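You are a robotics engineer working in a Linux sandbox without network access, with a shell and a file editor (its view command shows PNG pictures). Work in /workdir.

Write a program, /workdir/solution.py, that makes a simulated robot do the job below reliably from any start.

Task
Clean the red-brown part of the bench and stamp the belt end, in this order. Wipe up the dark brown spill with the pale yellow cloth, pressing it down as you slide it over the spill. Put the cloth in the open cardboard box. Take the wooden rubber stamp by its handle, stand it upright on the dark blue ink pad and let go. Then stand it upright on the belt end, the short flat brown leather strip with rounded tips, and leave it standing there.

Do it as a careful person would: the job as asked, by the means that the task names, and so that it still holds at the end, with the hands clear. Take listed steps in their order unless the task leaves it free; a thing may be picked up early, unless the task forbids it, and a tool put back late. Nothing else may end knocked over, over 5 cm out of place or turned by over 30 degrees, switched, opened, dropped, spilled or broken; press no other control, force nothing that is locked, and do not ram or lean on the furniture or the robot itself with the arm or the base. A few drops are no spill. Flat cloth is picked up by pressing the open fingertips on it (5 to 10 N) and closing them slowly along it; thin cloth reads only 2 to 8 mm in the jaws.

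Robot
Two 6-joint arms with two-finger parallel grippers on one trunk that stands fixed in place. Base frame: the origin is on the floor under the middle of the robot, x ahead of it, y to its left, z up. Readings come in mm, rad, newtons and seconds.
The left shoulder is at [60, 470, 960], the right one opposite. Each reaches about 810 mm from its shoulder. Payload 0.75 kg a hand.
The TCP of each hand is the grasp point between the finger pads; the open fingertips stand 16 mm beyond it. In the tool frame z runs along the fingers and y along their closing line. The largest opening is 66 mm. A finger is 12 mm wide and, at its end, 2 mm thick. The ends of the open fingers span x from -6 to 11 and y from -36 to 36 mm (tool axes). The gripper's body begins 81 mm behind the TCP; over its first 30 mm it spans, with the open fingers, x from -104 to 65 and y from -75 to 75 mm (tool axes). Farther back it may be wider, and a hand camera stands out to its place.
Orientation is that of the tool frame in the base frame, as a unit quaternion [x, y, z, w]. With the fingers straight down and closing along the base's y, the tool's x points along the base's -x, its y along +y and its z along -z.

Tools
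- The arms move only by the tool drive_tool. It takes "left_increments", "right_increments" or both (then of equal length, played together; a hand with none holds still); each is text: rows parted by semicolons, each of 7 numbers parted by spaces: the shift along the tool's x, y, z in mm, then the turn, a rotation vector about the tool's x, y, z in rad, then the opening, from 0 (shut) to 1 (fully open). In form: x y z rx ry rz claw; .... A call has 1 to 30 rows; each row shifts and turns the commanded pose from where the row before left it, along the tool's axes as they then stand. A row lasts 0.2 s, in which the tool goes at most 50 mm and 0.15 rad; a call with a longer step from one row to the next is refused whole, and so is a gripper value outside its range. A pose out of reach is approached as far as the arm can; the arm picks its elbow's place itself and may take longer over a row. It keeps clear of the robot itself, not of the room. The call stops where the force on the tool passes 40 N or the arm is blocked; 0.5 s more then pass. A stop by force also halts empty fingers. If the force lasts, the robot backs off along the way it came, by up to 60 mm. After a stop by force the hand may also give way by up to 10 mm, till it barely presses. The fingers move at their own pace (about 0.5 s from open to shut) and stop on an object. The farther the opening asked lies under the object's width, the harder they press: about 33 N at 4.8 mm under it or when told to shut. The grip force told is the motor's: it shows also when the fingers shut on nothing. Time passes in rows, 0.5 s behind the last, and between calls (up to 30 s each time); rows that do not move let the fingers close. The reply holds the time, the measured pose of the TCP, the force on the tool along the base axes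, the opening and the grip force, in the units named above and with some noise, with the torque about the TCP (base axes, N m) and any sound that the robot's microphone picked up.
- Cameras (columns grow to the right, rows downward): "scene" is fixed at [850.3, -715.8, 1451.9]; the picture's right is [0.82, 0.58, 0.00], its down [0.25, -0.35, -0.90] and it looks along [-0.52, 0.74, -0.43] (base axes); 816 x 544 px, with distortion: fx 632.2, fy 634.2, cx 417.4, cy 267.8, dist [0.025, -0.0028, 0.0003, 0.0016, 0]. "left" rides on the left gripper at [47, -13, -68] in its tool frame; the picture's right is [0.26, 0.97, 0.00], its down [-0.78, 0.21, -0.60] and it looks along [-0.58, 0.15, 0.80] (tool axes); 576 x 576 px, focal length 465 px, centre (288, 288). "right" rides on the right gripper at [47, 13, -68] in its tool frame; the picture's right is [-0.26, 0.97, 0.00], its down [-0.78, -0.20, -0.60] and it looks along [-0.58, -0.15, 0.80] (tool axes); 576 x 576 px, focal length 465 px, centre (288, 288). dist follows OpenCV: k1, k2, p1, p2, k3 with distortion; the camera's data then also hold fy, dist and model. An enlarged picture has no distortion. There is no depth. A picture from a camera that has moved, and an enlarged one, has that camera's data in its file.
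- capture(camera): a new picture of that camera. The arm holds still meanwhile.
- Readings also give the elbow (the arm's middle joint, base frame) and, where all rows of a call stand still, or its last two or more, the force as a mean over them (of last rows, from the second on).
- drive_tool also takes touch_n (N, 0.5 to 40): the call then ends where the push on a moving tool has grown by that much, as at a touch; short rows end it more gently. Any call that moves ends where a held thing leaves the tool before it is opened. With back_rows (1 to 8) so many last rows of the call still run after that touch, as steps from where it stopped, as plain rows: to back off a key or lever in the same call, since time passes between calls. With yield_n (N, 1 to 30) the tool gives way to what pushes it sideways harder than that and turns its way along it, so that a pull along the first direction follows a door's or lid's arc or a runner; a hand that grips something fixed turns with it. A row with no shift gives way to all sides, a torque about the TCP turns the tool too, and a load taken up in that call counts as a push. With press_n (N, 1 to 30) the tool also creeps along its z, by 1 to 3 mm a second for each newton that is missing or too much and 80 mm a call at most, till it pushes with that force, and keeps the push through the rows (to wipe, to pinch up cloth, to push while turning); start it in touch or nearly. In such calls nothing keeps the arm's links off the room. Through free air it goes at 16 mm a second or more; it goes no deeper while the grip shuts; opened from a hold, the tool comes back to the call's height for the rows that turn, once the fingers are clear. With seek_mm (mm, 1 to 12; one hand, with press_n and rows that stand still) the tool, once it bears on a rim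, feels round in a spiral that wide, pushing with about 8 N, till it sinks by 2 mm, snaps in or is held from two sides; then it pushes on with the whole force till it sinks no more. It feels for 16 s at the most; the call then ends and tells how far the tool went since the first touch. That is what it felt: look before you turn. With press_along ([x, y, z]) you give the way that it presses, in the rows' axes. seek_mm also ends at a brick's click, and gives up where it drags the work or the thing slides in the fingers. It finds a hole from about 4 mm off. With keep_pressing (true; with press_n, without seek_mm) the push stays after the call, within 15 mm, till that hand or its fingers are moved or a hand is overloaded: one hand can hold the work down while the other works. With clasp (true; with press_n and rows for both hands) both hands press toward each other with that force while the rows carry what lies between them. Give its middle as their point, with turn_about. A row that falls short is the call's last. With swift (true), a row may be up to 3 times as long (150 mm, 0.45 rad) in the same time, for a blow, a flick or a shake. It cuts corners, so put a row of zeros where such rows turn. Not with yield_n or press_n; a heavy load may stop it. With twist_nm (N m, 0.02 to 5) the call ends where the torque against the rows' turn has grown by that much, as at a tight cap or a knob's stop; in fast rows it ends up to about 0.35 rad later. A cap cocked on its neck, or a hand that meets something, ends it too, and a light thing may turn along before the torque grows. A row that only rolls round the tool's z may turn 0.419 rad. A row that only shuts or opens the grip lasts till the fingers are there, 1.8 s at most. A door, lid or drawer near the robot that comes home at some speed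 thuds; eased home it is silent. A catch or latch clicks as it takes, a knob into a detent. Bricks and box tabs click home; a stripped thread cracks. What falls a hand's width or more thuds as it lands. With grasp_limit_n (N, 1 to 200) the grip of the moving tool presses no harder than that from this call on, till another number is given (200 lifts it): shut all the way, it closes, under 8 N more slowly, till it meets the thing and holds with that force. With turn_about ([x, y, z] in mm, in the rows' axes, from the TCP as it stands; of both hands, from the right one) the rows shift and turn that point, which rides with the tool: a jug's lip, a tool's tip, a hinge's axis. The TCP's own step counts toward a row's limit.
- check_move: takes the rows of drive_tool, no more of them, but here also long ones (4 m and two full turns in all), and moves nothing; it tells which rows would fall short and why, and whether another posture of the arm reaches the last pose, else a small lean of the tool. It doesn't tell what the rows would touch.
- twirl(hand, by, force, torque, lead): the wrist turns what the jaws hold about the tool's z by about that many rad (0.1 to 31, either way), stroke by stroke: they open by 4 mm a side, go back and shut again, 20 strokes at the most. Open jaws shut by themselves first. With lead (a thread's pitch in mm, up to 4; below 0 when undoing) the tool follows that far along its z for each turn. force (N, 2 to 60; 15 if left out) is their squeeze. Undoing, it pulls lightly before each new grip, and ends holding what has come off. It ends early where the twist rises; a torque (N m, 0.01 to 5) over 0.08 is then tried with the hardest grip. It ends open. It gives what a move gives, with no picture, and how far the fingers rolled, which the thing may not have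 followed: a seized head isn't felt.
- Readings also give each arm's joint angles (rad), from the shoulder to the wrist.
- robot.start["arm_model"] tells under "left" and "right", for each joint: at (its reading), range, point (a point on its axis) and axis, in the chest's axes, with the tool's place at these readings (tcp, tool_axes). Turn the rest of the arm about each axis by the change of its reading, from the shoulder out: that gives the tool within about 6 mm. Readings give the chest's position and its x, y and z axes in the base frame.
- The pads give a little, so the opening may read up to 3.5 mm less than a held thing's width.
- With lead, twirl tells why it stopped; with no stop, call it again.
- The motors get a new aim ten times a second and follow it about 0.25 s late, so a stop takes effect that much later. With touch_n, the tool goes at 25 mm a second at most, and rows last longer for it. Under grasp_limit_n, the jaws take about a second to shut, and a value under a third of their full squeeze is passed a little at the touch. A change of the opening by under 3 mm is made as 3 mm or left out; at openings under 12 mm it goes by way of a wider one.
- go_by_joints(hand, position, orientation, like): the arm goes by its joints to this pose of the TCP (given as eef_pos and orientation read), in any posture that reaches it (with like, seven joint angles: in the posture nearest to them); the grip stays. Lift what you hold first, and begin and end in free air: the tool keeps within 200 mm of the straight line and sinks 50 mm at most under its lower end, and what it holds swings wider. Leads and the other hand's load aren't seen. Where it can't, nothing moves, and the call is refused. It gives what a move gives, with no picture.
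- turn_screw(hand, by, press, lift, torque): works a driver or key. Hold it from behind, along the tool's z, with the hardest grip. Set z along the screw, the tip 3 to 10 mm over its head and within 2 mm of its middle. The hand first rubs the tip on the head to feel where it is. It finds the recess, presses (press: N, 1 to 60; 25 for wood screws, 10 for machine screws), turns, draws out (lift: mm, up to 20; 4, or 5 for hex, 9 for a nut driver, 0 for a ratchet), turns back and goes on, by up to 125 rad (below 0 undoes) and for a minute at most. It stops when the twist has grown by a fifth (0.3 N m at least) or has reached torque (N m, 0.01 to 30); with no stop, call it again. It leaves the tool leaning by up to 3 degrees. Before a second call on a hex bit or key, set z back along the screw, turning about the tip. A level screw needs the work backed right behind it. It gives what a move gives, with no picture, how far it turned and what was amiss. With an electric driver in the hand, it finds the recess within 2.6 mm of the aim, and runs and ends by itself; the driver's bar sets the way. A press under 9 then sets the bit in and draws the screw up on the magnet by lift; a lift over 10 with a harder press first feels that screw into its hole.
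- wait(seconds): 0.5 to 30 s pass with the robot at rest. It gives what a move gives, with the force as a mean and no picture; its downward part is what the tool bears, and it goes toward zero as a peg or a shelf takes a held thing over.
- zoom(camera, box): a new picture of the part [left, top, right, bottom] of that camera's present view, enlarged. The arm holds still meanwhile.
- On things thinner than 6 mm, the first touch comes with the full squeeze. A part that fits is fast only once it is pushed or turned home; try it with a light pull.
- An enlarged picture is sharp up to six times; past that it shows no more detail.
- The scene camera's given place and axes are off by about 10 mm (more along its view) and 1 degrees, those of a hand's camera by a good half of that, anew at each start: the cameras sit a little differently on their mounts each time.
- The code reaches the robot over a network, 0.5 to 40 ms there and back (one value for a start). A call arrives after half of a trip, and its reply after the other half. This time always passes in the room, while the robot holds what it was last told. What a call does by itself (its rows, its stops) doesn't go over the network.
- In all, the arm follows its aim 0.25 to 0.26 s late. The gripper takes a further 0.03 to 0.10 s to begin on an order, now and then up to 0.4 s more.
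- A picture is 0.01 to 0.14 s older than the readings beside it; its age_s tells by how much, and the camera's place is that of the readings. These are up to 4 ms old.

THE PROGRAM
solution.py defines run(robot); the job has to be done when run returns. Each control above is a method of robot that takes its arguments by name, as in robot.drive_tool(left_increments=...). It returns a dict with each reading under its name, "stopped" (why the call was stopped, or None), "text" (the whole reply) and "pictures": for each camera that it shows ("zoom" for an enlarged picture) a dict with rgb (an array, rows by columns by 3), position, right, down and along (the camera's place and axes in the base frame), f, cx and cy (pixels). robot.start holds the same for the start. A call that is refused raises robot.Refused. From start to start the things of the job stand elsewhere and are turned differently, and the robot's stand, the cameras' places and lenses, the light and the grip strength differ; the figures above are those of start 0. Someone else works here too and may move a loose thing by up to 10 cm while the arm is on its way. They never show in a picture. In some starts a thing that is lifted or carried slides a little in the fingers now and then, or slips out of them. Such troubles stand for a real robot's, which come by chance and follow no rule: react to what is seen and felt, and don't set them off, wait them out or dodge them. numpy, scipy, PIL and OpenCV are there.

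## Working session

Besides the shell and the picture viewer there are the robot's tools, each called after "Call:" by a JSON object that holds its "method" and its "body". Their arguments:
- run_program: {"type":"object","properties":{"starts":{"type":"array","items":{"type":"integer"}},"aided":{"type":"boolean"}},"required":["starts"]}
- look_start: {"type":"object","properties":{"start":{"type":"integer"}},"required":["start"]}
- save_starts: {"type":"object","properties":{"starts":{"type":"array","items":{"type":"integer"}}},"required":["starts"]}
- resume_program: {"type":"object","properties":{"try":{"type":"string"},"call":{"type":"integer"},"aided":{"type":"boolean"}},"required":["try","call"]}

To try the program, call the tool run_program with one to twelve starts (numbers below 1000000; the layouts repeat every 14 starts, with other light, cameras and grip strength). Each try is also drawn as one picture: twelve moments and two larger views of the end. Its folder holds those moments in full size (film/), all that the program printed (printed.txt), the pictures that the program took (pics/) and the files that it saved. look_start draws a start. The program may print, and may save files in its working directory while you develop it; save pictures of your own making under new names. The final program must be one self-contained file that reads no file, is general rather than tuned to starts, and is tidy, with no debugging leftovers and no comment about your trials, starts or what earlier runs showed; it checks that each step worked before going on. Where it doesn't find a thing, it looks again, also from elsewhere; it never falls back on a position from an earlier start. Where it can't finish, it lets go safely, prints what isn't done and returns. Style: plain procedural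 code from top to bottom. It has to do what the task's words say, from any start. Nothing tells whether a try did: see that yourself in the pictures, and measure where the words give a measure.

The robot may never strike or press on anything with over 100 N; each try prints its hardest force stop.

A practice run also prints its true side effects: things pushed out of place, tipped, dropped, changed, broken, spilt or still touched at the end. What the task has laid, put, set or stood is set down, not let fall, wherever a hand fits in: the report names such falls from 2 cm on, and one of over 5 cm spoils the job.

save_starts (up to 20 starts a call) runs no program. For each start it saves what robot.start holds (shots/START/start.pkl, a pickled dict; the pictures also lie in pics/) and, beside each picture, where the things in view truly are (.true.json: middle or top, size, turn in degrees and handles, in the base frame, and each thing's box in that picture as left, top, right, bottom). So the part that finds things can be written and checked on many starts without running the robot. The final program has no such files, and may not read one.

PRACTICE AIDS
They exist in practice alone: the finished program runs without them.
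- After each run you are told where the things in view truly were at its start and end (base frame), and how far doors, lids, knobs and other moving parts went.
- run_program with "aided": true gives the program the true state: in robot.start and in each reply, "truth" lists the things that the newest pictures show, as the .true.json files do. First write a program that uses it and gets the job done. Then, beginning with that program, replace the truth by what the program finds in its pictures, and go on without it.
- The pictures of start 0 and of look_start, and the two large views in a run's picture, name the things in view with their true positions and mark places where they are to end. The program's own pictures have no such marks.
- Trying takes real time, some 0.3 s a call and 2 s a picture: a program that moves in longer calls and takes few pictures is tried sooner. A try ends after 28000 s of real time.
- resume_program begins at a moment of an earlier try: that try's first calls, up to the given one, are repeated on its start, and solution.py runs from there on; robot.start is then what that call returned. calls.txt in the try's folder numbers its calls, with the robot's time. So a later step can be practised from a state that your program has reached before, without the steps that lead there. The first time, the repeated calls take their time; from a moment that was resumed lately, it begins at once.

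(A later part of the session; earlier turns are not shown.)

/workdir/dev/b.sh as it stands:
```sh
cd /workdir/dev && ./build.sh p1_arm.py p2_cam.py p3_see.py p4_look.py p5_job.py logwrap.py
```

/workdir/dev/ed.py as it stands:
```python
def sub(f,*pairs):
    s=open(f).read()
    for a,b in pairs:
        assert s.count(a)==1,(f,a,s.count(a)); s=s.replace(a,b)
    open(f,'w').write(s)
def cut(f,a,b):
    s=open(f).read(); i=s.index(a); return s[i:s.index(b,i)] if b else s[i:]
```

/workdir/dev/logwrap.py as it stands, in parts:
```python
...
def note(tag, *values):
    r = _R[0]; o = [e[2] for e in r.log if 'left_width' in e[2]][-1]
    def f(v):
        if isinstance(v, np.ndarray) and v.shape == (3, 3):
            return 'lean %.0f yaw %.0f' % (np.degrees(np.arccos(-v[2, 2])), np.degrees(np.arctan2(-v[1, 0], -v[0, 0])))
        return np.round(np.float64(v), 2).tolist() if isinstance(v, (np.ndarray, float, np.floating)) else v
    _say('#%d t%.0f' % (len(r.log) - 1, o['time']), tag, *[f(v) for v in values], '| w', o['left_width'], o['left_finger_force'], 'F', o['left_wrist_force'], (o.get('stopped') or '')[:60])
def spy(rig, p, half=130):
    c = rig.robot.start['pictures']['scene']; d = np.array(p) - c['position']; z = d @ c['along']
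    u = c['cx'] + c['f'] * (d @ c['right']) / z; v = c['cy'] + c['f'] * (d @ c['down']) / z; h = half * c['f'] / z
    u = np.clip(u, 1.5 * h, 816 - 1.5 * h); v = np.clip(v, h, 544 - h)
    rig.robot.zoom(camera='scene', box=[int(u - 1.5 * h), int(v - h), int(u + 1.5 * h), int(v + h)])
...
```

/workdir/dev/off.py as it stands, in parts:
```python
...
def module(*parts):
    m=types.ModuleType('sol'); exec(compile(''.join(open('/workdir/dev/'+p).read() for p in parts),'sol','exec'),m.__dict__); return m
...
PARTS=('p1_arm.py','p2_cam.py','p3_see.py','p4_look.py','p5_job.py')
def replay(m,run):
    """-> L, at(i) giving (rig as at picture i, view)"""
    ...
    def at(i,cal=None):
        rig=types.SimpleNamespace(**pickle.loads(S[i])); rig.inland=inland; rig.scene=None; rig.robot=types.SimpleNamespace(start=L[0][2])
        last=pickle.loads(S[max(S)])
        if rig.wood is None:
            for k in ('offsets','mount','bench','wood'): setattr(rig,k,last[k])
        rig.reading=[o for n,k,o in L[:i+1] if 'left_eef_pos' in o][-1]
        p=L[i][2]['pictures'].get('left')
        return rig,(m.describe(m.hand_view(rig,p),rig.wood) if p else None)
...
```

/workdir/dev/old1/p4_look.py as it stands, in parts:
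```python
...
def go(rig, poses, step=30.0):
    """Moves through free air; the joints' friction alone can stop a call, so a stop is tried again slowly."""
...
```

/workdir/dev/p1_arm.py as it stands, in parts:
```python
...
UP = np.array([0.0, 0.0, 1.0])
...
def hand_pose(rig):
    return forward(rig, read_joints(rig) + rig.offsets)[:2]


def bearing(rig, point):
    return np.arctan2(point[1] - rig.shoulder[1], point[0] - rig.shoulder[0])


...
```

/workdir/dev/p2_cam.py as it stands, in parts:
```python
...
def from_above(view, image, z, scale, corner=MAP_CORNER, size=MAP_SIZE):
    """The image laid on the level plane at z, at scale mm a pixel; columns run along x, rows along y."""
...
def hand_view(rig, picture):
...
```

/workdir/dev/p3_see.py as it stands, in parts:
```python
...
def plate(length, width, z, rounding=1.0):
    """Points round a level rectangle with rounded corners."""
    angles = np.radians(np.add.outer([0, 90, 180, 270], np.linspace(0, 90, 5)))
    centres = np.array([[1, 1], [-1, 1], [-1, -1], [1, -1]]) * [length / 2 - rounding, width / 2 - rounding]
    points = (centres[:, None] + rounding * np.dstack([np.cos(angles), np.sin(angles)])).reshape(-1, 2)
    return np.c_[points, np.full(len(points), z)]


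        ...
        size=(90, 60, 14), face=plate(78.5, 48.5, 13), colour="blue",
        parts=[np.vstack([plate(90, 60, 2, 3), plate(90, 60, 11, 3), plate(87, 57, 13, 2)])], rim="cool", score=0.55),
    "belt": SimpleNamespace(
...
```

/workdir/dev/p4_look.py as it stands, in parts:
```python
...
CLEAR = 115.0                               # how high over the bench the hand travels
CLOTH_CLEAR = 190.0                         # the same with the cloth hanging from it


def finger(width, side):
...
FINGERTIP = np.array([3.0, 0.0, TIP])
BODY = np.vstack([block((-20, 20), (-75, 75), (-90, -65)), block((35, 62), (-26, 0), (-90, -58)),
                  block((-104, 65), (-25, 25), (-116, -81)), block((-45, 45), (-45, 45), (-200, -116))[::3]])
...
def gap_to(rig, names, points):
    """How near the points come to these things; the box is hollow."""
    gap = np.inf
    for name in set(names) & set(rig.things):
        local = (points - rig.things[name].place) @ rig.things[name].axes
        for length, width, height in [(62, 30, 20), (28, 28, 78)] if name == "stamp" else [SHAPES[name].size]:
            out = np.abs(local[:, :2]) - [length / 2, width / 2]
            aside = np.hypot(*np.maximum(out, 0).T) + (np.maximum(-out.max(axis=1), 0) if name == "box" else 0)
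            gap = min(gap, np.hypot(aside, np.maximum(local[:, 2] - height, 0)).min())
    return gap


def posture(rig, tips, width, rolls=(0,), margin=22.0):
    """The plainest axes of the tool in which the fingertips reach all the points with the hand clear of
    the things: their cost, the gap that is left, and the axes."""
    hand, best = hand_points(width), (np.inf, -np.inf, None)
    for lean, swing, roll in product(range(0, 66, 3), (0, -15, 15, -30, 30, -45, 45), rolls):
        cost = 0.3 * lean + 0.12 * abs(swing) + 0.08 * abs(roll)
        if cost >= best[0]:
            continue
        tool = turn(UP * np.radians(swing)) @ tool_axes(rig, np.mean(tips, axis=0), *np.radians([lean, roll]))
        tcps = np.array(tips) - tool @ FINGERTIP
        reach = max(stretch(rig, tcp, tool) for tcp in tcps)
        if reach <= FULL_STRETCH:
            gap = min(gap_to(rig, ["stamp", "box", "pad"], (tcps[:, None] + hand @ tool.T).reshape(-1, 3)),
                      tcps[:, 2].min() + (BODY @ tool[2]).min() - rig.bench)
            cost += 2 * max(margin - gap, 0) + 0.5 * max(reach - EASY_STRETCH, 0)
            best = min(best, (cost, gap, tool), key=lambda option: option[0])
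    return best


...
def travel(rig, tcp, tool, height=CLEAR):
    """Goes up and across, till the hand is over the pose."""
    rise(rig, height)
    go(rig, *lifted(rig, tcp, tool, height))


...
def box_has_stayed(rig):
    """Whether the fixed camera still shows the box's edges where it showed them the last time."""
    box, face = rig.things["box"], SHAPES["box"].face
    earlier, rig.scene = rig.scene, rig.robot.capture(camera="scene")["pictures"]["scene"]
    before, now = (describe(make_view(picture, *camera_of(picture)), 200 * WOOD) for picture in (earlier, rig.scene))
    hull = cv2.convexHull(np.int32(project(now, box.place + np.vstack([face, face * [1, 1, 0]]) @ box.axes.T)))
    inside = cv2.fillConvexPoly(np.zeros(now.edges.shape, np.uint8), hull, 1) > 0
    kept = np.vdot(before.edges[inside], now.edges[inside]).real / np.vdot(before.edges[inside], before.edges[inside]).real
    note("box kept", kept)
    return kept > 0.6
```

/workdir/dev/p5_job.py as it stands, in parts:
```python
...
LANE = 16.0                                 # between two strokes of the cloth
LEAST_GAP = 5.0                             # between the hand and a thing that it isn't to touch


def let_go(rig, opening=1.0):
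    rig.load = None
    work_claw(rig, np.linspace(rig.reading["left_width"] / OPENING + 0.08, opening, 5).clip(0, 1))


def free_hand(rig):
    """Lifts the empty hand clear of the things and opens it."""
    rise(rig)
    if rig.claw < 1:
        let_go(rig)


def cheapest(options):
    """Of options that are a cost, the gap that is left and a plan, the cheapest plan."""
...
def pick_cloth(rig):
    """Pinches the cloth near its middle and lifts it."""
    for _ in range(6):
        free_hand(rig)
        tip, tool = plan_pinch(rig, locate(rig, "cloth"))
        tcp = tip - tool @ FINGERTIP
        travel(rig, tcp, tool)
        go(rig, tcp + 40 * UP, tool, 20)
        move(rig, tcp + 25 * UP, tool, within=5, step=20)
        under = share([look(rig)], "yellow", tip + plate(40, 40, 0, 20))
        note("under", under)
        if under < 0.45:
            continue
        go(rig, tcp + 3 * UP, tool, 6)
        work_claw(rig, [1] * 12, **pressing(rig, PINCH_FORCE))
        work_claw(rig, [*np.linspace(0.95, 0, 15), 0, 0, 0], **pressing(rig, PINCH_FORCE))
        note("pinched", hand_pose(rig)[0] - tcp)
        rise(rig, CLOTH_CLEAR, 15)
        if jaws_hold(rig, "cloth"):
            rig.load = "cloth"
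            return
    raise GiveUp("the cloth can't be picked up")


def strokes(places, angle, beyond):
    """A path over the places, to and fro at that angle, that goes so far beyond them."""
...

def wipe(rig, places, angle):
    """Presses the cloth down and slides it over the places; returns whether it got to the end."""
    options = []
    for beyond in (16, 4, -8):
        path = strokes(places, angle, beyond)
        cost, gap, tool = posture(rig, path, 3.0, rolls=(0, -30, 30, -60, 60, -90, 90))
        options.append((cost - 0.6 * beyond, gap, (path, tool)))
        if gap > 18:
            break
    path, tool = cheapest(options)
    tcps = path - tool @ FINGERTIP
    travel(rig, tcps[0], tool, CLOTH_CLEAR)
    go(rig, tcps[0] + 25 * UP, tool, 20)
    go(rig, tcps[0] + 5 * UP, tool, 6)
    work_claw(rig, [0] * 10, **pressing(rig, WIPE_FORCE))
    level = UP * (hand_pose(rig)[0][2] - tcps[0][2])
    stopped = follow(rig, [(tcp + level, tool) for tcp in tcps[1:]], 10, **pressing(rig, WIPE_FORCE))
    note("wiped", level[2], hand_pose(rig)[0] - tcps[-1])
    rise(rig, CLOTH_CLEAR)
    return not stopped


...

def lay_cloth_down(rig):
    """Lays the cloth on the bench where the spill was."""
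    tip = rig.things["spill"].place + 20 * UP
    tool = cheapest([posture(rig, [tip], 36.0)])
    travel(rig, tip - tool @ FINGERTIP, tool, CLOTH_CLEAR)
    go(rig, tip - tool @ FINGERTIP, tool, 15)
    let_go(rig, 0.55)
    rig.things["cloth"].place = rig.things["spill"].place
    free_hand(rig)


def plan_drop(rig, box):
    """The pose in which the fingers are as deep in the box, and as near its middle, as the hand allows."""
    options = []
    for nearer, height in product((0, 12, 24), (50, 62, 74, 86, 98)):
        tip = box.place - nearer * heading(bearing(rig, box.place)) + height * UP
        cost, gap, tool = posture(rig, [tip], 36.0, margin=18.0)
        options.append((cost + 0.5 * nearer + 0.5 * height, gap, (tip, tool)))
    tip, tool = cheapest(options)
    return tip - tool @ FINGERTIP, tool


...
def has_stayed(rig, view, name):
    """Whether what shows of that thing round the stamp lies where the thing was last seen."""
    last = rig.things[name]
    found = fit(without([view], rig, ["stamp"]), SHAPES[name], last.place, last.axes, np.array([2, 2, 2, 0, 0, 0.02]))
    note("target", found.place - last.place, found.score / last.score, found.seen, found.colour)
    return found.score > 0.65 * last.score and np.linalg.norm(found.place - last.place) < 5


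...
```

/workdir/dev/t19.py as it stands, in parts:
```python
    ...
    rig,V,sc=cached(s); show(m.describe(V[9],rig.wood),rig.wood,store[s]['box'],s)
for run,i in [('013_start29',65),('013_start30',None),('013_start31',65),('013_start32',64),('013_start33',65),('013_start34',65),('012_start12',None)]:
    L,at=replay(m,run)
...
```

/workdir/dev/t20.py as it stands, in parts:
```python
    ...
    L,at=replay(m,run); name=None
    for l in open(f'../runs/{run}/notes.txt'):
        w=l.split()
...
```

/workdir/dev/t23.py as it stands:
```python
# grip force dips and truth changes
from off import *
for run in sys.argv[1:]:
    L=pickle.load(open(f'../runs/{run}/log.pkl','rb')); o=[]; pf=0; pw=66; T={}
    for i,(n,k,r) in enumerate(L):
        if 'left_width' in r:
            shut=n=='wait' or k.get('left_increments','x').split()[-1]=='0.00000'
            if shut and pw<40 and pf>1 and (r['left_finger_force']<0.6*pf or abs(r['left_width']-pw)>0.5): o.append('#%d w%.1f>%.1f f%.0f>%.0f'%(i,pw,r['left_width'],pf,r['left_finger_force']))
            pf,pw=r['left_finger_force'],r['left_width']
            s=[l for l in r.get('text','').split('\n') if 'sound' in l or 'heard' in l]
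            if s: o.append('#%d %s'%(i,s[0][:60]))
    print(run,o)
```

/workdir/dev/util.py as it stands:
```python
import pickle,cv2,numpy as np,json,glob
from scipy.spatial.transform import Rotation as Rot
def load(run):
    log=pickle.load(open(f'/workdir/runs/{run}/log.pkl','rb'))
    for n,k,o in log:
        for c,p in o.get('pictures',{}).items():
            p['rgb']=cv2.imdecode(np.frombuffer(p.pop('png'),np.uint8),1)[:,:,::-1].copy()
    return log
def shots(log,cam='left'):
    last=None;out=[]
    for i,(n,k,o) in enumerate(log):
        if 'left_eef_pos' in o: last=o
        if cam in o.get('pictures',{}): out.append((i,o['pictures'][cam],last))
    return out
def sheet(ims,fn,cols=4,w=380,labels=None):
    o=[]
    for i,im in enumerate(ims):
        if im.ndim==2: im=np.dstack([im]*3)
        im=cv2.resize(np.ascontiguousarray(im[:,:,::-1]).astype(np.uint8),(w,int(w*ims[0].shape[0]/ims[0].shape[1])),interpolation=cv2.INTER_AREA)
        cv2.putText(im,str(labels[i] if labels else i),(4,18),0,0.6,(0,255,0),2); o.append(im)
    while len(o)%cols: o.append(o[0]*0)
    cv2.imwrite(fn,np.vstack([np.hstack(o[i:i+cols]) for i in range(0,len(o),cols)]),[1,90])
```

```bash
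cd /workdir/dev && python - <<'E'
from ed import *
sub('p3_see.py',("np.vstack([plate(90, 60, 2, 3), plate(90, 60, 11, 3), plate(87, 57, 13, 2)])","np.vstack([plate(88.5, 58.5, 2), plate(88.5, 58.5, 9.5), plate(85, 55, 13)])"))
sub('p4_look.py',
("(0, -15, 15, -30, 30, -45, 45), rolls","(0, -15, 15, -30, 30, -45, 45, -60, 60), rolls"),
("            best = min(best, (cost, gap, tool), key=lambda option: option[0])\n","            if gap >= LEAST_GAP and cost < best[0]:\n                best = (cost, gap, tool)\n"),
("CLOTH_CLEAR = 190.0                         # the same with the cloth hanging from it\n","CLOTH_CLEAR = 190.0                         # the same with the cloth hanging from it\nLEAST_GAP = 6.0                             # between the hand and a thing that it isn't to touch\n"))
sub('p5_job.py',
("LEAST_GAP = 5.0                             # between the hand and a thing that it isn't to touch\n",""),
("    return found.score > 0.65 * last.score and np.linalg.norm(found.place - last.place) < 5","    return found.score > 0.68 * last.score and np.linalg.norm((found.place - last.place)[:2]) < 5"),
(cut('p5_job.py','def wipe(','    tcps = path'),'''def plan_wipe(rig, places, angle):
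    """The fingertips' path, as wide as the things round the places allow, and the tool's axes on it."""
    options = []
    for beyond in (16, 4, -8, -20):
        path = strokes(places, angle, beyond)
        rolls = sorted(range(-90, 91, 15), key=abs)
        cost, gap, tool = posture(rig, np.vstack([path, (path[:2].mean(axis=0), path[-2:].mean(axis=0))]), 3.0, rolls)
        options.append((cost - 1.2 * beyond, gap, (path, tool)))
        note("wipe option", beyond, cost, gap)
        if gap > 14:
            break
    return cheapest(options)


def wipe(rig, places, angle):
    """Presses the cloth down and slides it over the places; returns whether it got to the end."""
    path, tool = plan_wipe(rig, places, angle)
'''),
("    note(\"wiped\", level[2], hand_pose(rig)[0] - tcps[-1])\n","    note(\"wiped\", level[2], hand_pose(rig)[0] - tcps[-1])\n    spy(rig, tcps[0])\n"),
(cut('p5_job.py','def lay_cloth_down','def plan_drop'),'''def lay_cloth_down(rig, place):
    tip = place + 20 * UP
    tool = cheapest([posture(rig, [tip], 36.0)])
    travel(rig, tip - tool @ FINGERTIP, tool, CLOTH_CLEAR)
    go(rig, tip - tool @ FINGERTIP, tool, 15)
    let_go(rig, 0.55)
    rig.things["cloth"].place = place
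    free_hand(rig)


'''),
("    lay_cloth_down(rig)\n    locate","    lay_cloth_down(rig, rig.came_from[0])\n    locate"),
("            lay_cloth_down(rig)\n","            lay_cloth_down(rig, rig.came_from[0])\n"),
('''            rig.load = "cloth"
''','''            rig.load, rig.came_from = "cloth", (tip, 0.0)
'''))
E
cat > t21.py <<'E'
from off import *
m=module(*PARTS); m.note=lambda *a:print('  ',*[np.round(x,1) if isinstance(x,float) else x for x in a if np.size(x)<2])
for run in ('014_start41','013_start31','014_start35','014_start42'):
    L,at=replay(m,run); rig,v=at(29); sp=rig.things['spill']; print(run)
    for k in (0,1):
        t=time.time(); m.plan_wipe(rig,sp.places,m.bearing(rig,sp.place)+k*np.pi/2); print('   %.1fs'%(time.time()-t))
E
python t21.py | paste -sd' '; ./b.sh
```

```text
014_start41    wipe option 16 inf -inf    wipe option 4 inf -inf    wipe option -8 40.8 10.5    wipe option -20 29.6 19.6    plan 50.4 10.5    16.3s    wipe option 16 inf -inf    wipe option 4 inf -inf    wipe option -8 33.8 11.1    wipe option -20 26.1 15.0    plan 43.4 11.1    18.0s 013_start31    wipe option 16 9.9 22.0    plan -9.3 22.0    1.0s    wipe option 16 13.8 22.4    plan -5.4 22.4    2.6s 014_start35    wipe option 16 9.3 22.3    plan -9.9 22.3    0.9s    wipe option 16 22.2 15.2    plan 3.0 15.2    5.6s 014_start42    wipe option 16 19.6 19.8    plan 0.4 19.8    2.5s    wipe option 16 23.9 17.6    plan 4.7 17.6    4.4s
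1306 ../solution.py
```

```bash
cd /workdir/dev && python - <<'E'
from ed import *
sub('p4_look.py',
(cut('p4_look.py','            gap = min(gap_to(rig, ["stamp", "box", "pad"]','            cost +='),'''            points = hand @ tool.T
            low = points[points[:, 2] + tcps[:, 2].min() < rig.bench + CLEAR]
            gap = min(gap_to(rig, ["stamp", "box", "pad"], (tcps[:, None] + low).reshape(-1, 3)),
                      tcps[:, 2].min() + (BODY @ tool[2]).min() - rig.bench)
'''),
("np.maximum(local[:, 2] - height, 0)).min())","np.maximum(local[:, 2] - height, 0)).min(initial=np.inf))"))
E
python t21.py | paste -sd' '; ./b.sh
```

```text
014_start41    wipe option 16 inf -inf    wipe option 4 inf -inf    wipe option -8 40.8 10.5    wipe option -20 29.6 19.6    plan 50.4 10.5    12.9s    wipe option 16 inf -inf    wipe option 4 inf -inf    wipe option -8 33.8 11.1    wipe option -20 26.1 15.0    plan 43.4 11.1    14.2s 013_start31    wipe option 16 9.9 22.0    plan -9.3 22.0    0.6s    wipe option 16 13.8 22.4    plan -5.4 22.4    1.7s 014_start35    wipe option 16 9.3 22.3    plan -9.9 22.3    0.6s    wipe option 16 22.2 15.2    plan 3.0 15.2    3.8s 014_start42    wipe option 16 19.6 19.8    plan 0.4 19.8    1.7s    wipe option 16 23.9 17.6    plan 4.7 17.6    3.2s
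1308 ../solution.py
```

Call:
{"method": "run_program", "body": {"starts": [55,69,83,97,45,54,47,48,43,44]}}

```text
start 55: the program ran to its end; ended at 203 s after 130 calls; force stops 0; side effects: none; picture: runs/015_start55/film.png
truly, at the start (base frame, mm): polishing cloth middle [736.0, 224.0, 886.0], its own corners [[636.0, 221.0, 886.0], [737.0, 128.0, 886.0], [833.0, 226.0, 888.0], [732.0, 319.0, 886.0]], 100% lying open; offcut box middle [558.0, -35.0, 920.0], turned -39.0 degrees; rubber stamp middle [504.0, 251.0, 924.0], turned -132.0 degrees; ink pad middle [448.0, 120.0, 892.0], turned 117.0 degrees; belt end blank middle [361.0, 78.0, 887.0], turned -45.0 degrees; small leather offcut middle [543.0, 17.0, 890.0], turned -22.0 degrees; small leather offcut middle [504.0, -31.0, 890.0], turned -41.0 degrees
truly, at the end (base frame, mm): polishing cloth middle [545.0, -22.0, 906.0], its own corners [[496.0, 19.0, 892.0], [522.0, -69.0, 890.0], [568.0, 5.0, 892.0], [529.0, -6.0, 890.0]], 34% lying open; offcut box middle [558.0, -35.0, 920.0], turned -39.0 degrees; rubber stamp middle [361.0, 79.0, 928.0], turned -45.0 degrees; ink pad middle [448.0, 119.0, 892.0], turned 117.0 degrees; belt end blank middle [361.0, 78.0, 887.0], turned -45.0 degrees
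truly, parts that move: sanding drum turns from 0 (shut) to 360 (open) degrees: 0 at the start, 0 to 0 on the way, 0 at the end; rotary tool switch slides from 0 (shut) to 7 (open) mm: 0 at the start, 0 to 0 on the way, 0 at the end
The job is done.

start 69: the program ran to its end; ended at 211 s after 132 calls; force stops 0; side effects: none; picture: runs/015_start69/film.png
truly, at the start (base frame, mm): polishing cloth middle [736.0, 224.0, 886.0], its own corners [[636.0, 221.0, 886.0], [737.0, 128.0, 886.0], [833.0, 226.0, 888.0], [732.0, 319.0, 886.0]], 100% lying open; offcut box middle [558.0, -35.0, 920.0], turned -39.0 degrees; rubber stamp middle [504.0, 251.0, 924.0], turned -132.0 degrees; ink pad middle [448.0, 120.0, 892.0], turned 117.0 degrees; belt end blank middle [361.0, 78.0, 887.0], turned -45.0 degrees; small leather offcut middle [504.0, -31.0, 890.0], turned -41.0 degrees
truly, at the end (base frame, mm): polishing cloth middle [549.0, -14.0, 906.0], its own corners [[488.0, 5.0, 890.0], [537.0, -27.0, 890.0], [568.0, 3.0, 894.0], [531.0, -14.0, 893.0]], 27% lying open; offcut box middle [558.0, -35.0, 920.0], turned -39.0 degrees; rubber stamp middle [362.0, 78.0, 928.0], turned -45.0 degrees; ink pad middle [447.0, 120.0, 892.0], turned 117.0 degrees; belt end blank middle [361.0, 78.0, 887.0], turned -45.0 degrees
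truly, parts that move: sanding drum turns from 0 (shut) to 360 (open) degrees: 0 at the start, 0 to 0 on the way, 0 at the end; rotary tool switch slides from 0 (shut) to 7 (open) mm: 0 at the start, 0 to 0 on the way, 0 at the end
The job is done.

start 83: the program ran to its end; ended at 230 s after 148 calls; force stops 0; side effects: none; picture: runs/015_start83/film.png
truly, at the start (base frame, mm): polishing cloth middle [736.0, 224.0, 886.0], its own corners [[636.0, 221.0, 886.0], [737.0, 128.0, 886.0], [833.0, 226.0, 888.0], [732.0, 319.0, 886.0]], 100% lying open; offcut box middle [558.0, -35.0, 920.0], turned -39.0 degrees; rubber stamp middle [504.0, 251.0, 924.0], turned -132.0 degrees; ink pad middle [448.0, 120.0, 892.0], turned 117.0 degrees; belt end blank middle [361.0, 78.0, 887.0], turned -45.0 degrees; small leather offcut middle [504.0, -31.0, 890.0], turned -41.0 degrees; small leather offcut middle [543.0, 17.0, 890.0], turned -22.0 degrees; small leather offcut middle [574.0, -88.0, 890.0], turned -38.0 degrees; small leather offcut middle [613.0, -39.0, 890.0], turned -43.0 degrees
truly, at the end (base frame, mm): polishing cloth middle [531.0, -13.0, 911.0], its own corners [[496.0, 28.0, 896.0], [550.0, -45.0, 890.0], [544.0, 0.0, 892.0], [500.0, -17.0, 892.0]], 23% lying open; offcut box middle [558.0, -35.0, 920.0], turned -39.0 degrees; rubber stamp middle [359.0, 79.0, 928.0], turned -45.0 degrees; ink pad middle [448.0, 120.0, 892.0], turned 117.0 degrees; belt end blank middle [361.0, 78.0, 887.0], turned -45.0 degrees; small leather offcut middle [504.0, -31.0, 890.0], turned -41.0 degrees; small leather offcut middle [543.0, 17.0, 890.0], turned -22.0 degrees; small leather offcut middle [574.0, -88.0, 890.0],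 turned -38.0 degrees; small leather offcut middle [613.0, -39.0, 890.0], turned -43.0 degrees
truly, parts that move: sanding drum turns from 0 (shut) to 360 (open) degrees: 0 at the start, 0 to 0 on the way, 0 at the end; rotary tool switch slides from 0 (shut) to 7 (open) mm: 0 at the start, 0 to 0 on the way, 0 at the end
The job is done.

start 97: the program ran to its end; ended at 208 s after 128 calls; force stops 0; side effects: none; picture: runs/015_start97/film.png
truly, at the start (base frame, mm): polishing cloth middle [736.0, 224.0, 886.0], its own corners [[636.0, 221.0, 886.0], [737.0, 128.0, 886.0], [833.0, 226.0, 888.0], [732.0, 319.0, 886.0]], 100% lying open; offcut box middle [558.0, -35.0, 920.0], turned -39.0 degrees; rubber stamp middle [504.0, 251.0, 924.0], turned -132.0 degrees; ink pad middle [448.0, 120.0, 892.0], turned 117.0 degrees; belt end blank middle [361.0, 78.0, 887.0], turned -45.0 degrees; small leather offcut middle [504.0, -31.0, 890.0], turned -41.0 degrees; small leather offcut middle [543.0, 17.0, 890.0], turned -22.0 degrees; small leather offcut middle [574.0, -88.0, 890.0], turned -38.0 degrees; small leather offcut middle [613.0, -39.0, 890.0], turned -43.0 degrees
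truly, at the end (base frame, mm): polishing cloth middle [538.0, -15.0, 907.0], its own corners [[484.0, 3.0, 890.0], [554.0, -46.0, 890.0], [545.0, 3.0, 892.0], [506.0, -39.0, 892.0]], 29% lying open; offcut box middle [558.0, -35.0, 920.0], turned -39.0 degrees; rubber stamp middle [363.0, 80.0, 928.0], turned -45.0 degrees; ink pad middle [448.0, 120.0, 892.0], turned 117.0 degrees; belt end blank middle [361.0, 78.0, 887.0], turned -45.0 degrees; small leather offcut middle [543.0, 17.0, 890.0], turned -22.0 degrees; small leather offcut middle [574.0, -88.0, 890.0], turned -38.0 degrees; small leather offcut middle [613.0, -39.0, 890.0], turned -43.0 degrees
truly, parts that move: sanding drum turns from 0 (shut) to 360 (open) degrees: 0 at the start, 0 to 0 on the way, 0 at the end; rotary tool switch slides from 0 (shut) to 7 (open) mm: 0 at the start, 0 to 0 on the way, 0 at the end
The job is done.

start 45: the program ran to its end; ended at 196 s after 129 calls; force stops 0; side effects: none; picture: runs/015_start45/film.png
truly, at the start (base frame, mm): polishing cloth middle [701.0, 259.0, 886.0], its own corners [[600.0, 256.0, 886.0], [702.0, 163.0, 886.0], [798.0, 261.0, 888.0], [697.0, 354.0, 886.0]], 100% lying open; offcut box middle [549.0, -21.0, 920.0], turned 38.0 degrees; rubber stamp middle [576.0, 297.0, 924.0], turned 156.0 degrees; ink pad middle [445.0, 124.0, 892.0], turned -56.0 degrees; belt end blank middle [325.0, 113.0, 887.0], turned -45.0 degrees
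truly, at the end (base frame, mm): polishing cloth middle [549.0, -12.0, 904.0], its own corners [[484.0, 12.0, 890.0], [559.0, -40.0, 898.0], [577.0, -26.0, 890.0], [513.0, 22.0, 890.0]], 37% lying open; offcut box middle [549.0, -21.0, 920.0], turned 38.0 degrees; rubber stamp middle [326.0, 114.0, 928.0], turned 135.0 degrees; ink pad middle [445.0, 124.0, 892.0], turned -56.0 degrees; belt end blank middle [325.0, 113.0, 887.0], turned -45.0 degrees
truly, parts that move: sanding drum turns from 0 (shut) to 360 (open) degrees: 0 at the start, 0 to 0 on the way, 0 at the end; rotary tool switch slides from 0 (shut) to 7 (open) mm: 0 at the start, 0 to 0 on the way, 0 at the end
The job is done.

start 54: the program ran to its end; ended at 199 s after 131 calls; force stops 0; side effects: none; picture: runs/015_start54/film.png
truly, at the start (base frame, mm): polishing cloth middle [736.0, 224.0, 886.0], its own corners [[636.0, 221.0, 886.0], [737.0, 128.0, 886.0], [833.0, 226.0, 888.0], [732.0, 319.0, 886.0]], 100% lying open; offcut box middle [605.0, -55.0, 920.0], turned 55.0 degrees; rubber stamp middle [547.0, 354.0, 924.0], turned -154.0 degrees; ink pad middle [441.0, 130.0, 892.0], turned -35.0 degrees; belt end blank middle [361.0, 78.0, 887.0], turned -45.0 degrees
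truly, at the end (base frame, mm): polishing cloth middle [601.0, -67.0, 905.0], its own corners [[554.0, -42.0, 894.0], [633.0, -99.0, 890.0], [601.0, -28.0, 897.0], [589.0, -50.0, 898.0]], 26% lying open; offcut box middle [605.0, -55.0, 920.0], turned 55.0 degrees; rubber stamp middle [359.0, 78.0, 928.0], turned -45.0 degrees; ink pad middle [441.0, 130.0, 892.0], turned -35.0 degrees; belt end blank middle [361.0, 78.0, 887.0], turned -45.0 degrees
truly, parts that move: rotary tool switch slides from 0 (shut) to 7 (open) mm: 0 at the start, 0 to 0 on the way, 0 at the end
The job is done.

start 47: the program ran to its end; ended at 191 s after 132 calls; force stops 0; side effects: none; picture: runs/015_start47/film.png
truly, at the start (base frame, mm): polishing cloth middle [701.0, 259.0, 886.0], its own corners [[600.0, 256.0, 886.0], [702.0, 163.0, 886.0], [798.0, 261.0, 888.0], [697.0, 354.0, 886.0]], 100% lying open; offcut box middle [559.0, -85.0, 920.0], turned 132.0 degrees; rubber stamp middle [539.0, 410.0, 924.0], turned 146.0 degrees; ink pad middle [448.0, 107.0, 892.0], turned 138.0 degrees; belt end blank middle [325.0, 113.0, 887.0], turned -45.0 degrees
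truly, at the end (base frame, mm): polishing cloth middle [539.0, -79.0, 903.0], its own corners [[499.0, -14.0, 890.0], [551.0, -86.0, 891.0], [584.0, -126.0, 892.0], [540.0, -45.0, 895.0]], 34% lying open; offcut box middle [559.0, -85.0, 920.0], turned 132.0 degrees; rubber stamp middle [325.0, 113.0, 928.0], turned 135.0 degrees; ink pad middle [448.0, 107.0, 892.0], turned 138.0 degrees; belt end blank middle [325.0, 113.0, 887.0], turned -45.0 degrees
truly, parts that move: sanding drum turns from 0 (shut) to 360 (open) degrees: 0 at the start, 0 to 0 on the way, 0 at the end; rotary tool switch slides from 0 (shut) to 7 (open) mm: 0 at the start, 0 to 0 on the way, 0 at the end
The job is done.

start 48: the program ran to its end; ended at 201 s after 128 calls; force stops 0; side effects: none; picture: runs/015_start48/film.png
truly, at the start (base frame, mm): polishing cloth middle [701.0, 259.0, 886.0], its own corners [[600.0, 256.0, 886.0], [702.0, 163.0, 886.0], [798.0, 261.0, 888.0], [697.0, 354.0, 886.0]], 100% lying open; offcut box middle [512.0, -76.0, 920.0], turned -51.0 degrees; rubber stamp middle [515.0, 364.0, 924.0], turned -60.0 degrees; ink pad middle [413.0, 264.0, 892.0], turned 123.0 degrees; belt end blank middle [325.0, 113.0, 887.0], turned -45.0 degrees
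truly, at the end (base frame, mm): polishing cloth middle [498.0, -54.0, 907.0], its own corners [[447.0, -5.0, 913.0], [496.0, -84.0, 890.0], [522.0, -43.0, 906.0], [480.0, -38.0, 890.0]], 31% lying open; offcut box middle [512.0, -76.0, 920.0], turned -51.0 degrees; rubber stamp middle [325.0, 111.0, 928.0], turned -44.0 degrees; ink pad middle [413.0, 264.0, 892.0], turned 123.0 degrees; belt end blank middle [325.0, 113.0, 887.0], turned -45.0 degrees
truly, parts that move: sanding drum turns from 0 (shut) to 360 (open) degrees: 0 at the start, 0 to 0 on the way, 0 at the end; rotary tool switch slides from 0 (shut) to 7 (open) mm: 0 at the start, 0 to 0 on the way, 0 at the end
The job is done.

start 43: the program ran to its end; ended at 190 s after 130 calls; force stops 0; side effects: none; picture: runs/015_start43/film.png
truly, at the start (base frame, mm): polishing cloth middle [701.0, 259.0, 886.0], its own corners [[600.0, 256.0, 886.0], [702.0, 163.0, 886.0], [798.0, 261.0, 888.0], [697.0, 354.0, 886.0]], 100% lying open; offcut box middle [466.0, -12.0, 920.0], turned 35.0 degrees; rubber stamp middle [576.0, 348.0, 924.0], turned 41.0 degrees; ink pad middle [392.0, 206.0, 892.0], turned -70.0 degrees; belt end blank middle [325.0, 113.0, 887.0], turned -45.0 degrees; small leather offcut middle [486.0, 40.0, 890.0], turned 31.0 degrees; small leather offcut middle [412.0, -12.0, 890.0], turned 52.0 degrees
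truly, at the end (base frame, mm): polishing cloth middle [464.0, -12.0, 905.0], its own corners [[462.0, 42.0, 893.0], [457.0, -7.0, 891.0], [497.0, -71.0, 893.0], [449.0, -3.0, 891.0]], 29% lying open; offcut box middle [466.0, -12.0, 920.0], turned 35.0 degrees; rubber stamp middle [324.0, 113.0, 928.0], turned 135.0 degrees; ink pad middle [393.0, 206.0, 892.0], turned -70.0 degrees; belt end blank middle [325.0, 113.0, 887.0], turned -45.0 degrees; small leather offcut middle [486.0, 40.0, 890.0], turned 31.0 degrees
truly, parts that move: sanding drum turns from 0 (shut) to 360 (open) degrees: 0 at the start, 0 to 0 on the way, 0 at the end; rotary tool switch slides from 0 (shut) to 7 (open) mm: 0 at the start, 0 to 0 on the way, 0 at the end
The job is done.

start 44: the program ran to its end; ended at 191 s after 131 calls; force stops 0; side effects: none; picture: runs/015_start44/film.png
truly, at the start (base frame, mm): polishing cloth middle [701.0, 259.0, 886.0], its own corners [[600.0, 256.0, 886.0], [702.0, 163.0, 886.0], [798.0, 261.0, 888.0], [697.0, 354.0, 886.0]], 100% lying open; offcut box middle [489.0, -6.0, 920.0], turned -103.0 degrees; rubber stamp middle [503.0, 394.0, 924.0], turned -25.0 degrees; ink pad middle [373.0, 225.0, 892.0], turned -72.0 degrees; belt end blank middle [325.0, 113.0, 887.0], turned -45.0 degrees; small leather offcut middle [468.0, 43.0, 890.0], turned -104.0 degrees
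truly, at the end (base frame, mm): polishing cloth middle [486.0, -2.0, 905.0], its own corners [[435.0, 55.0, 890.0], [472.0, -15.0, 890.0], [552.0, -28.0, 891.0], [468.0, 18.0, 894.0]], 38% lying open; offcut box middle [489.0, -6.0, 920.0], turned -103.0 degrees; rubber stamp middle [325.0, 114.0, 928.0], turned -45.0 degrees; ink pad middle [373.0, 224.0, 892.0], turned -72.0 degrees; belt end blank middle [325.0, 113.0, 887.0], turned -45.0 degrees; small leather offcut middle [468.0, 43.0, 890.0], turned -104.0 degrees
truly, parts that move: sanding drum turns from 0 (shut) to 360 (open) degrees: 0 at the start, 0 to 0 on the way, 0 at the end; rotary tool switch slides from 0 (shut) to 7 (open) mm: 0 at the start, 0 to 0 on the way, 0 at the end
The job is done.
```

```bash
cd /workdir/dev && mkdir -p old2 && cp p*_*.py old2/ && cat > chk.py <<'E'
# chk.py runs...: spill before / after (bench plane), stamp on pad, stamp on belt -> a.jpg
from off import *
m=module(*PARTS); m.note=lambda *a:0; ims=[];lab=[]
for run in sys.argv[1:]:
    L,at=replay(m,run); N=[l.split() for l in open(f'../runs/{run}/notes.txt')]
    ids=[i for i,e in enumerate(L) if 'left' in e[2].get('pictures',{}) and i>0]
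    rig,_=at(ids[-1]); sp=rig.things['spill'].place; t0=int([w for w in N if w[2]=='wiped'][-1][0][1:])
    def best(ii):
        B=None
        for i in ii:
            r=types.SimpleNamespace(**vars(rig)); r.reading=[o for n,k,o in L[:i+1] if 'left_eef_pos' in o][-1]
            v=m.hand_view(r,L[i][2]['pictures']['left']); im=m.from_above(v,v.rgb,rig.bench,.6,sp[:2]-72,np.array([144.,144]))
            f=im.astype(float); ok=((f[...,0]>70)&(f[...,1]<.72*f[...,0])).mean()-np.linalg.norm(v.place-sp)/5000
            if B is None or ok>B[0]: B=(ok,im)
        return B[1]
    ims+=[best(ids[:7]),best([i for i in ids if i>t0])]
    A=[int(w[0][1:]) for w in N if w[2]=='after']
    ims+=[L[i][2]['pictures']['left']['rgb'][:330,125:455] for i in (A[0],A[-1])] if A else [ims[-1]*0]*2; lab+=[run[9:]]*4
    g=lambda tag,k:[' '.join(w[k[0]:k[1]]) for w in N if ' '.join(w[2:]).startswith(tag)]
    print(run,'left',g('left',(3,5)),'stamp moved',g('locate stamp',(4,6))[:1],'inbox',g('in box',(4,5)),'kept',g('box kept',(4,5)),[' '.join(w[:4]) for w in N if 'SLIPPED' in w or 'STOPPED' in w or w[2]=='box' and w[3]=='again'])
sheet(ims,'a.jpg',8,220,lab)
E
python chk.py $(ls ../runs | grep ^015); python t23.py $(ls ../runs | grep ^015); cut -d'|' -f1 ../runs/015_start83/notes.txt | grep -v "hover\|held\|patch" | head -50
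```

```text
015_start43 left ['1.0 0'] stamp moved ['[-0.46, 0.23,'] inbox ['0.06'] kept ['0.91'] []
015_start44 left ['1.0 0'] stamp moved ['[-0.57, -0.35,'] inbox ['0.12'] kept ['0.89'] []
015_start45 left ['1.0 0'] stamp moved ['[-0.16, 0.4,'] inbox ['0.09'] kept ['0.79'] []
015_start47 left ['1.0 0'] stamp moved ['[-0.3, 0.03,'] inbox ['0.2'] kept ['0.76'] []
015_start48 left ['1.0 0'] stamp moved ['[0.24, -0.36,'] inbox ['0.08'] kept ['0.85'] []
015_start54 left ['1.0 0'] stamp moved ['[-0.3, -0.03,'] inbox ['0.08'] kept ['0.95'] []
015_start55 left ['1.0 0'] stamp moved ['[-0.07, -0.51,'] inbox ['0.12'] kept ['0.93'] []
015_start69 left ['1.0 0'] stamp moved ['[0.45, -0.19,'] inbox ['0.13'] kept ['0.82'] []
015_start83 left ['1.0 0'] stamp moved ['[0.09, -0.45,'] inbox ['0.1'] kept ['0.57', '0.59', '0.66'] ['#59 t130 box again', '#65 t138 box again']
015_start97 left ['1.0 0'] stamp moved ['[-0.02, -0.22,'] inbox ['0.15'] kept ['0.74'] []
015_start43 []
015_start44 []
015_start45 []
015_start47 []
015_start48 []
015_start54 []
015_start55 []
015_start69 []
015_start83 []
015_start97 ['#33 w3.1>2.1 f5>29']
#21 t21 survey 885.6 [510.86, 248.46, 885.6] [561.19, -35.68, 885.6] [453.47, 117.23, 885.6] [365.99, 76.35, 885.6] [744.88, 219.99, 885.6] [571.18, 182.01, 885.6] 
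#24 t36 locate cloth [3.06, 1.13, -0.0] [0.0, 0.0, 0.0] 
#24 t36 plan 27.3 22.38 [714.09, 233.37, 887.6] lean 39 yaw -20 
#29 t41 under 1.0 
#32 t53 pinched [4.09, -2.64, 2.86] 
#33 t57 wipe option 16 inf -inf 
#33 t57 wipe option 4 inf -inf 
#33 t57 wipe option -8 38.42 11.64 
#33 t57 wipe option -20 29.33 18.59 
#33 t57 plan 48.02 11.64 lean 21 yaw 92 
#39 t83 wiped 1.67 [-0.19, -3.7, 1.13] 
#41 t86 wipe option 16 inf -inf 
#41 t86 wipe option 4 inf -inf 
#41 t86 wipe option -8 33.95 11.11 
#41 t86 wipe option -20 26.11 14.53 
#41 t86 plan 43.55 11.11 lean 9 yaw -14 
#47 t114 wiped 3.34 [8.79, 10.34, 1.59] 
#53 t120 left 1.0 0 
#53 t120 plan 55.9 20.05 [544.29, -18.64, 947.6] lean 39 yaw -45 
#56 t125 box kept 0.57 
#59 t130 box again [1.75, 1.2, 0.0] 0.8 
#59 t130 plan 56.09 20.07 [545.99, -17.49, 947.6] lean 39 yaw -45 
#62 t134 box kept 0.59 
#65 t138 box again [0.41, 0.93, 0.0] 0.71 
#65 t138 plan 55.91 20.1 [546.37, -16.58, 947.6] lean 39 yaw -45 
#68 t142 box kept 0.66 
#70 t146 down [1.5, 1.34, -2.18] 
#77 t156 in box 0.1 None 
#80 t160 locate stamp [0.09, -0.45, 0.0] [0.79, 1.0, 0.92] 
#83 t162 locate pad [0.29, -1.06, 0.0] [0.9, 1.0, 1.0] 
#83 t162 off pad [91.75, -110.62, -1.2] 0.79 0.9 
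#83 t162 plan 0.35 37.84 lean 0 yaw -56 
#86 t165 stamp at 20 [-0.06, 0.47, 0.0] 0.82 1.0 
#89 t168 stamp at 0 [0.4, -0.28, 0.0] 0.82 1.0 
#91 t170 gripped [1.11, 2.27, 53.21] 
#96 t177 target [-0.38, 0.6, 1.35] 0.99 0.69 0.99 
#101 t180 target [-0.32, 0.65, 1.31] 1.0 0.7 1.0 
#109 t188 set [0.8, -2.7, 1.47] 
#114 t193 after stamp [0.72, -1.6, 0.0] 0.88 1.0 
#114 t193 target [-0.67, 0.79, 0.65] 1.04 0.9 0.7 
#114 t193 off pad [-1.76, 0.08, 0.0] 0.88 0.9 
#117 t197 locate stamp [0.44, -0.62, 0.0] [0.81, 1.0, 0.96] 
#120 t199 locate belt [-0.62, 0.71, 0.0] [0.56, 1.0, 0.91] 
#120 t199 off belt [-36.81, -89.58, -0.31] 0.81 0.56 
#120 t199 plan 1.12 38.54 lean 3 yaw 8 
#123 t203 stamp at 20 [-0.32, 0.02, 0.0] 0.9 1.0 
#126 t206 stamp at 0 [0.04, 0.7, 0.0] 0.77 1.0 
#128 t209 gripped [6.55, 0.59, 53.54] 
#133 t213 target [1.06, -1.8, -0.35] 1.02 0.9 0.62 
#137 t216 target [1.05, -1.95, 0.17] 1.06 0.9 0.5 
```

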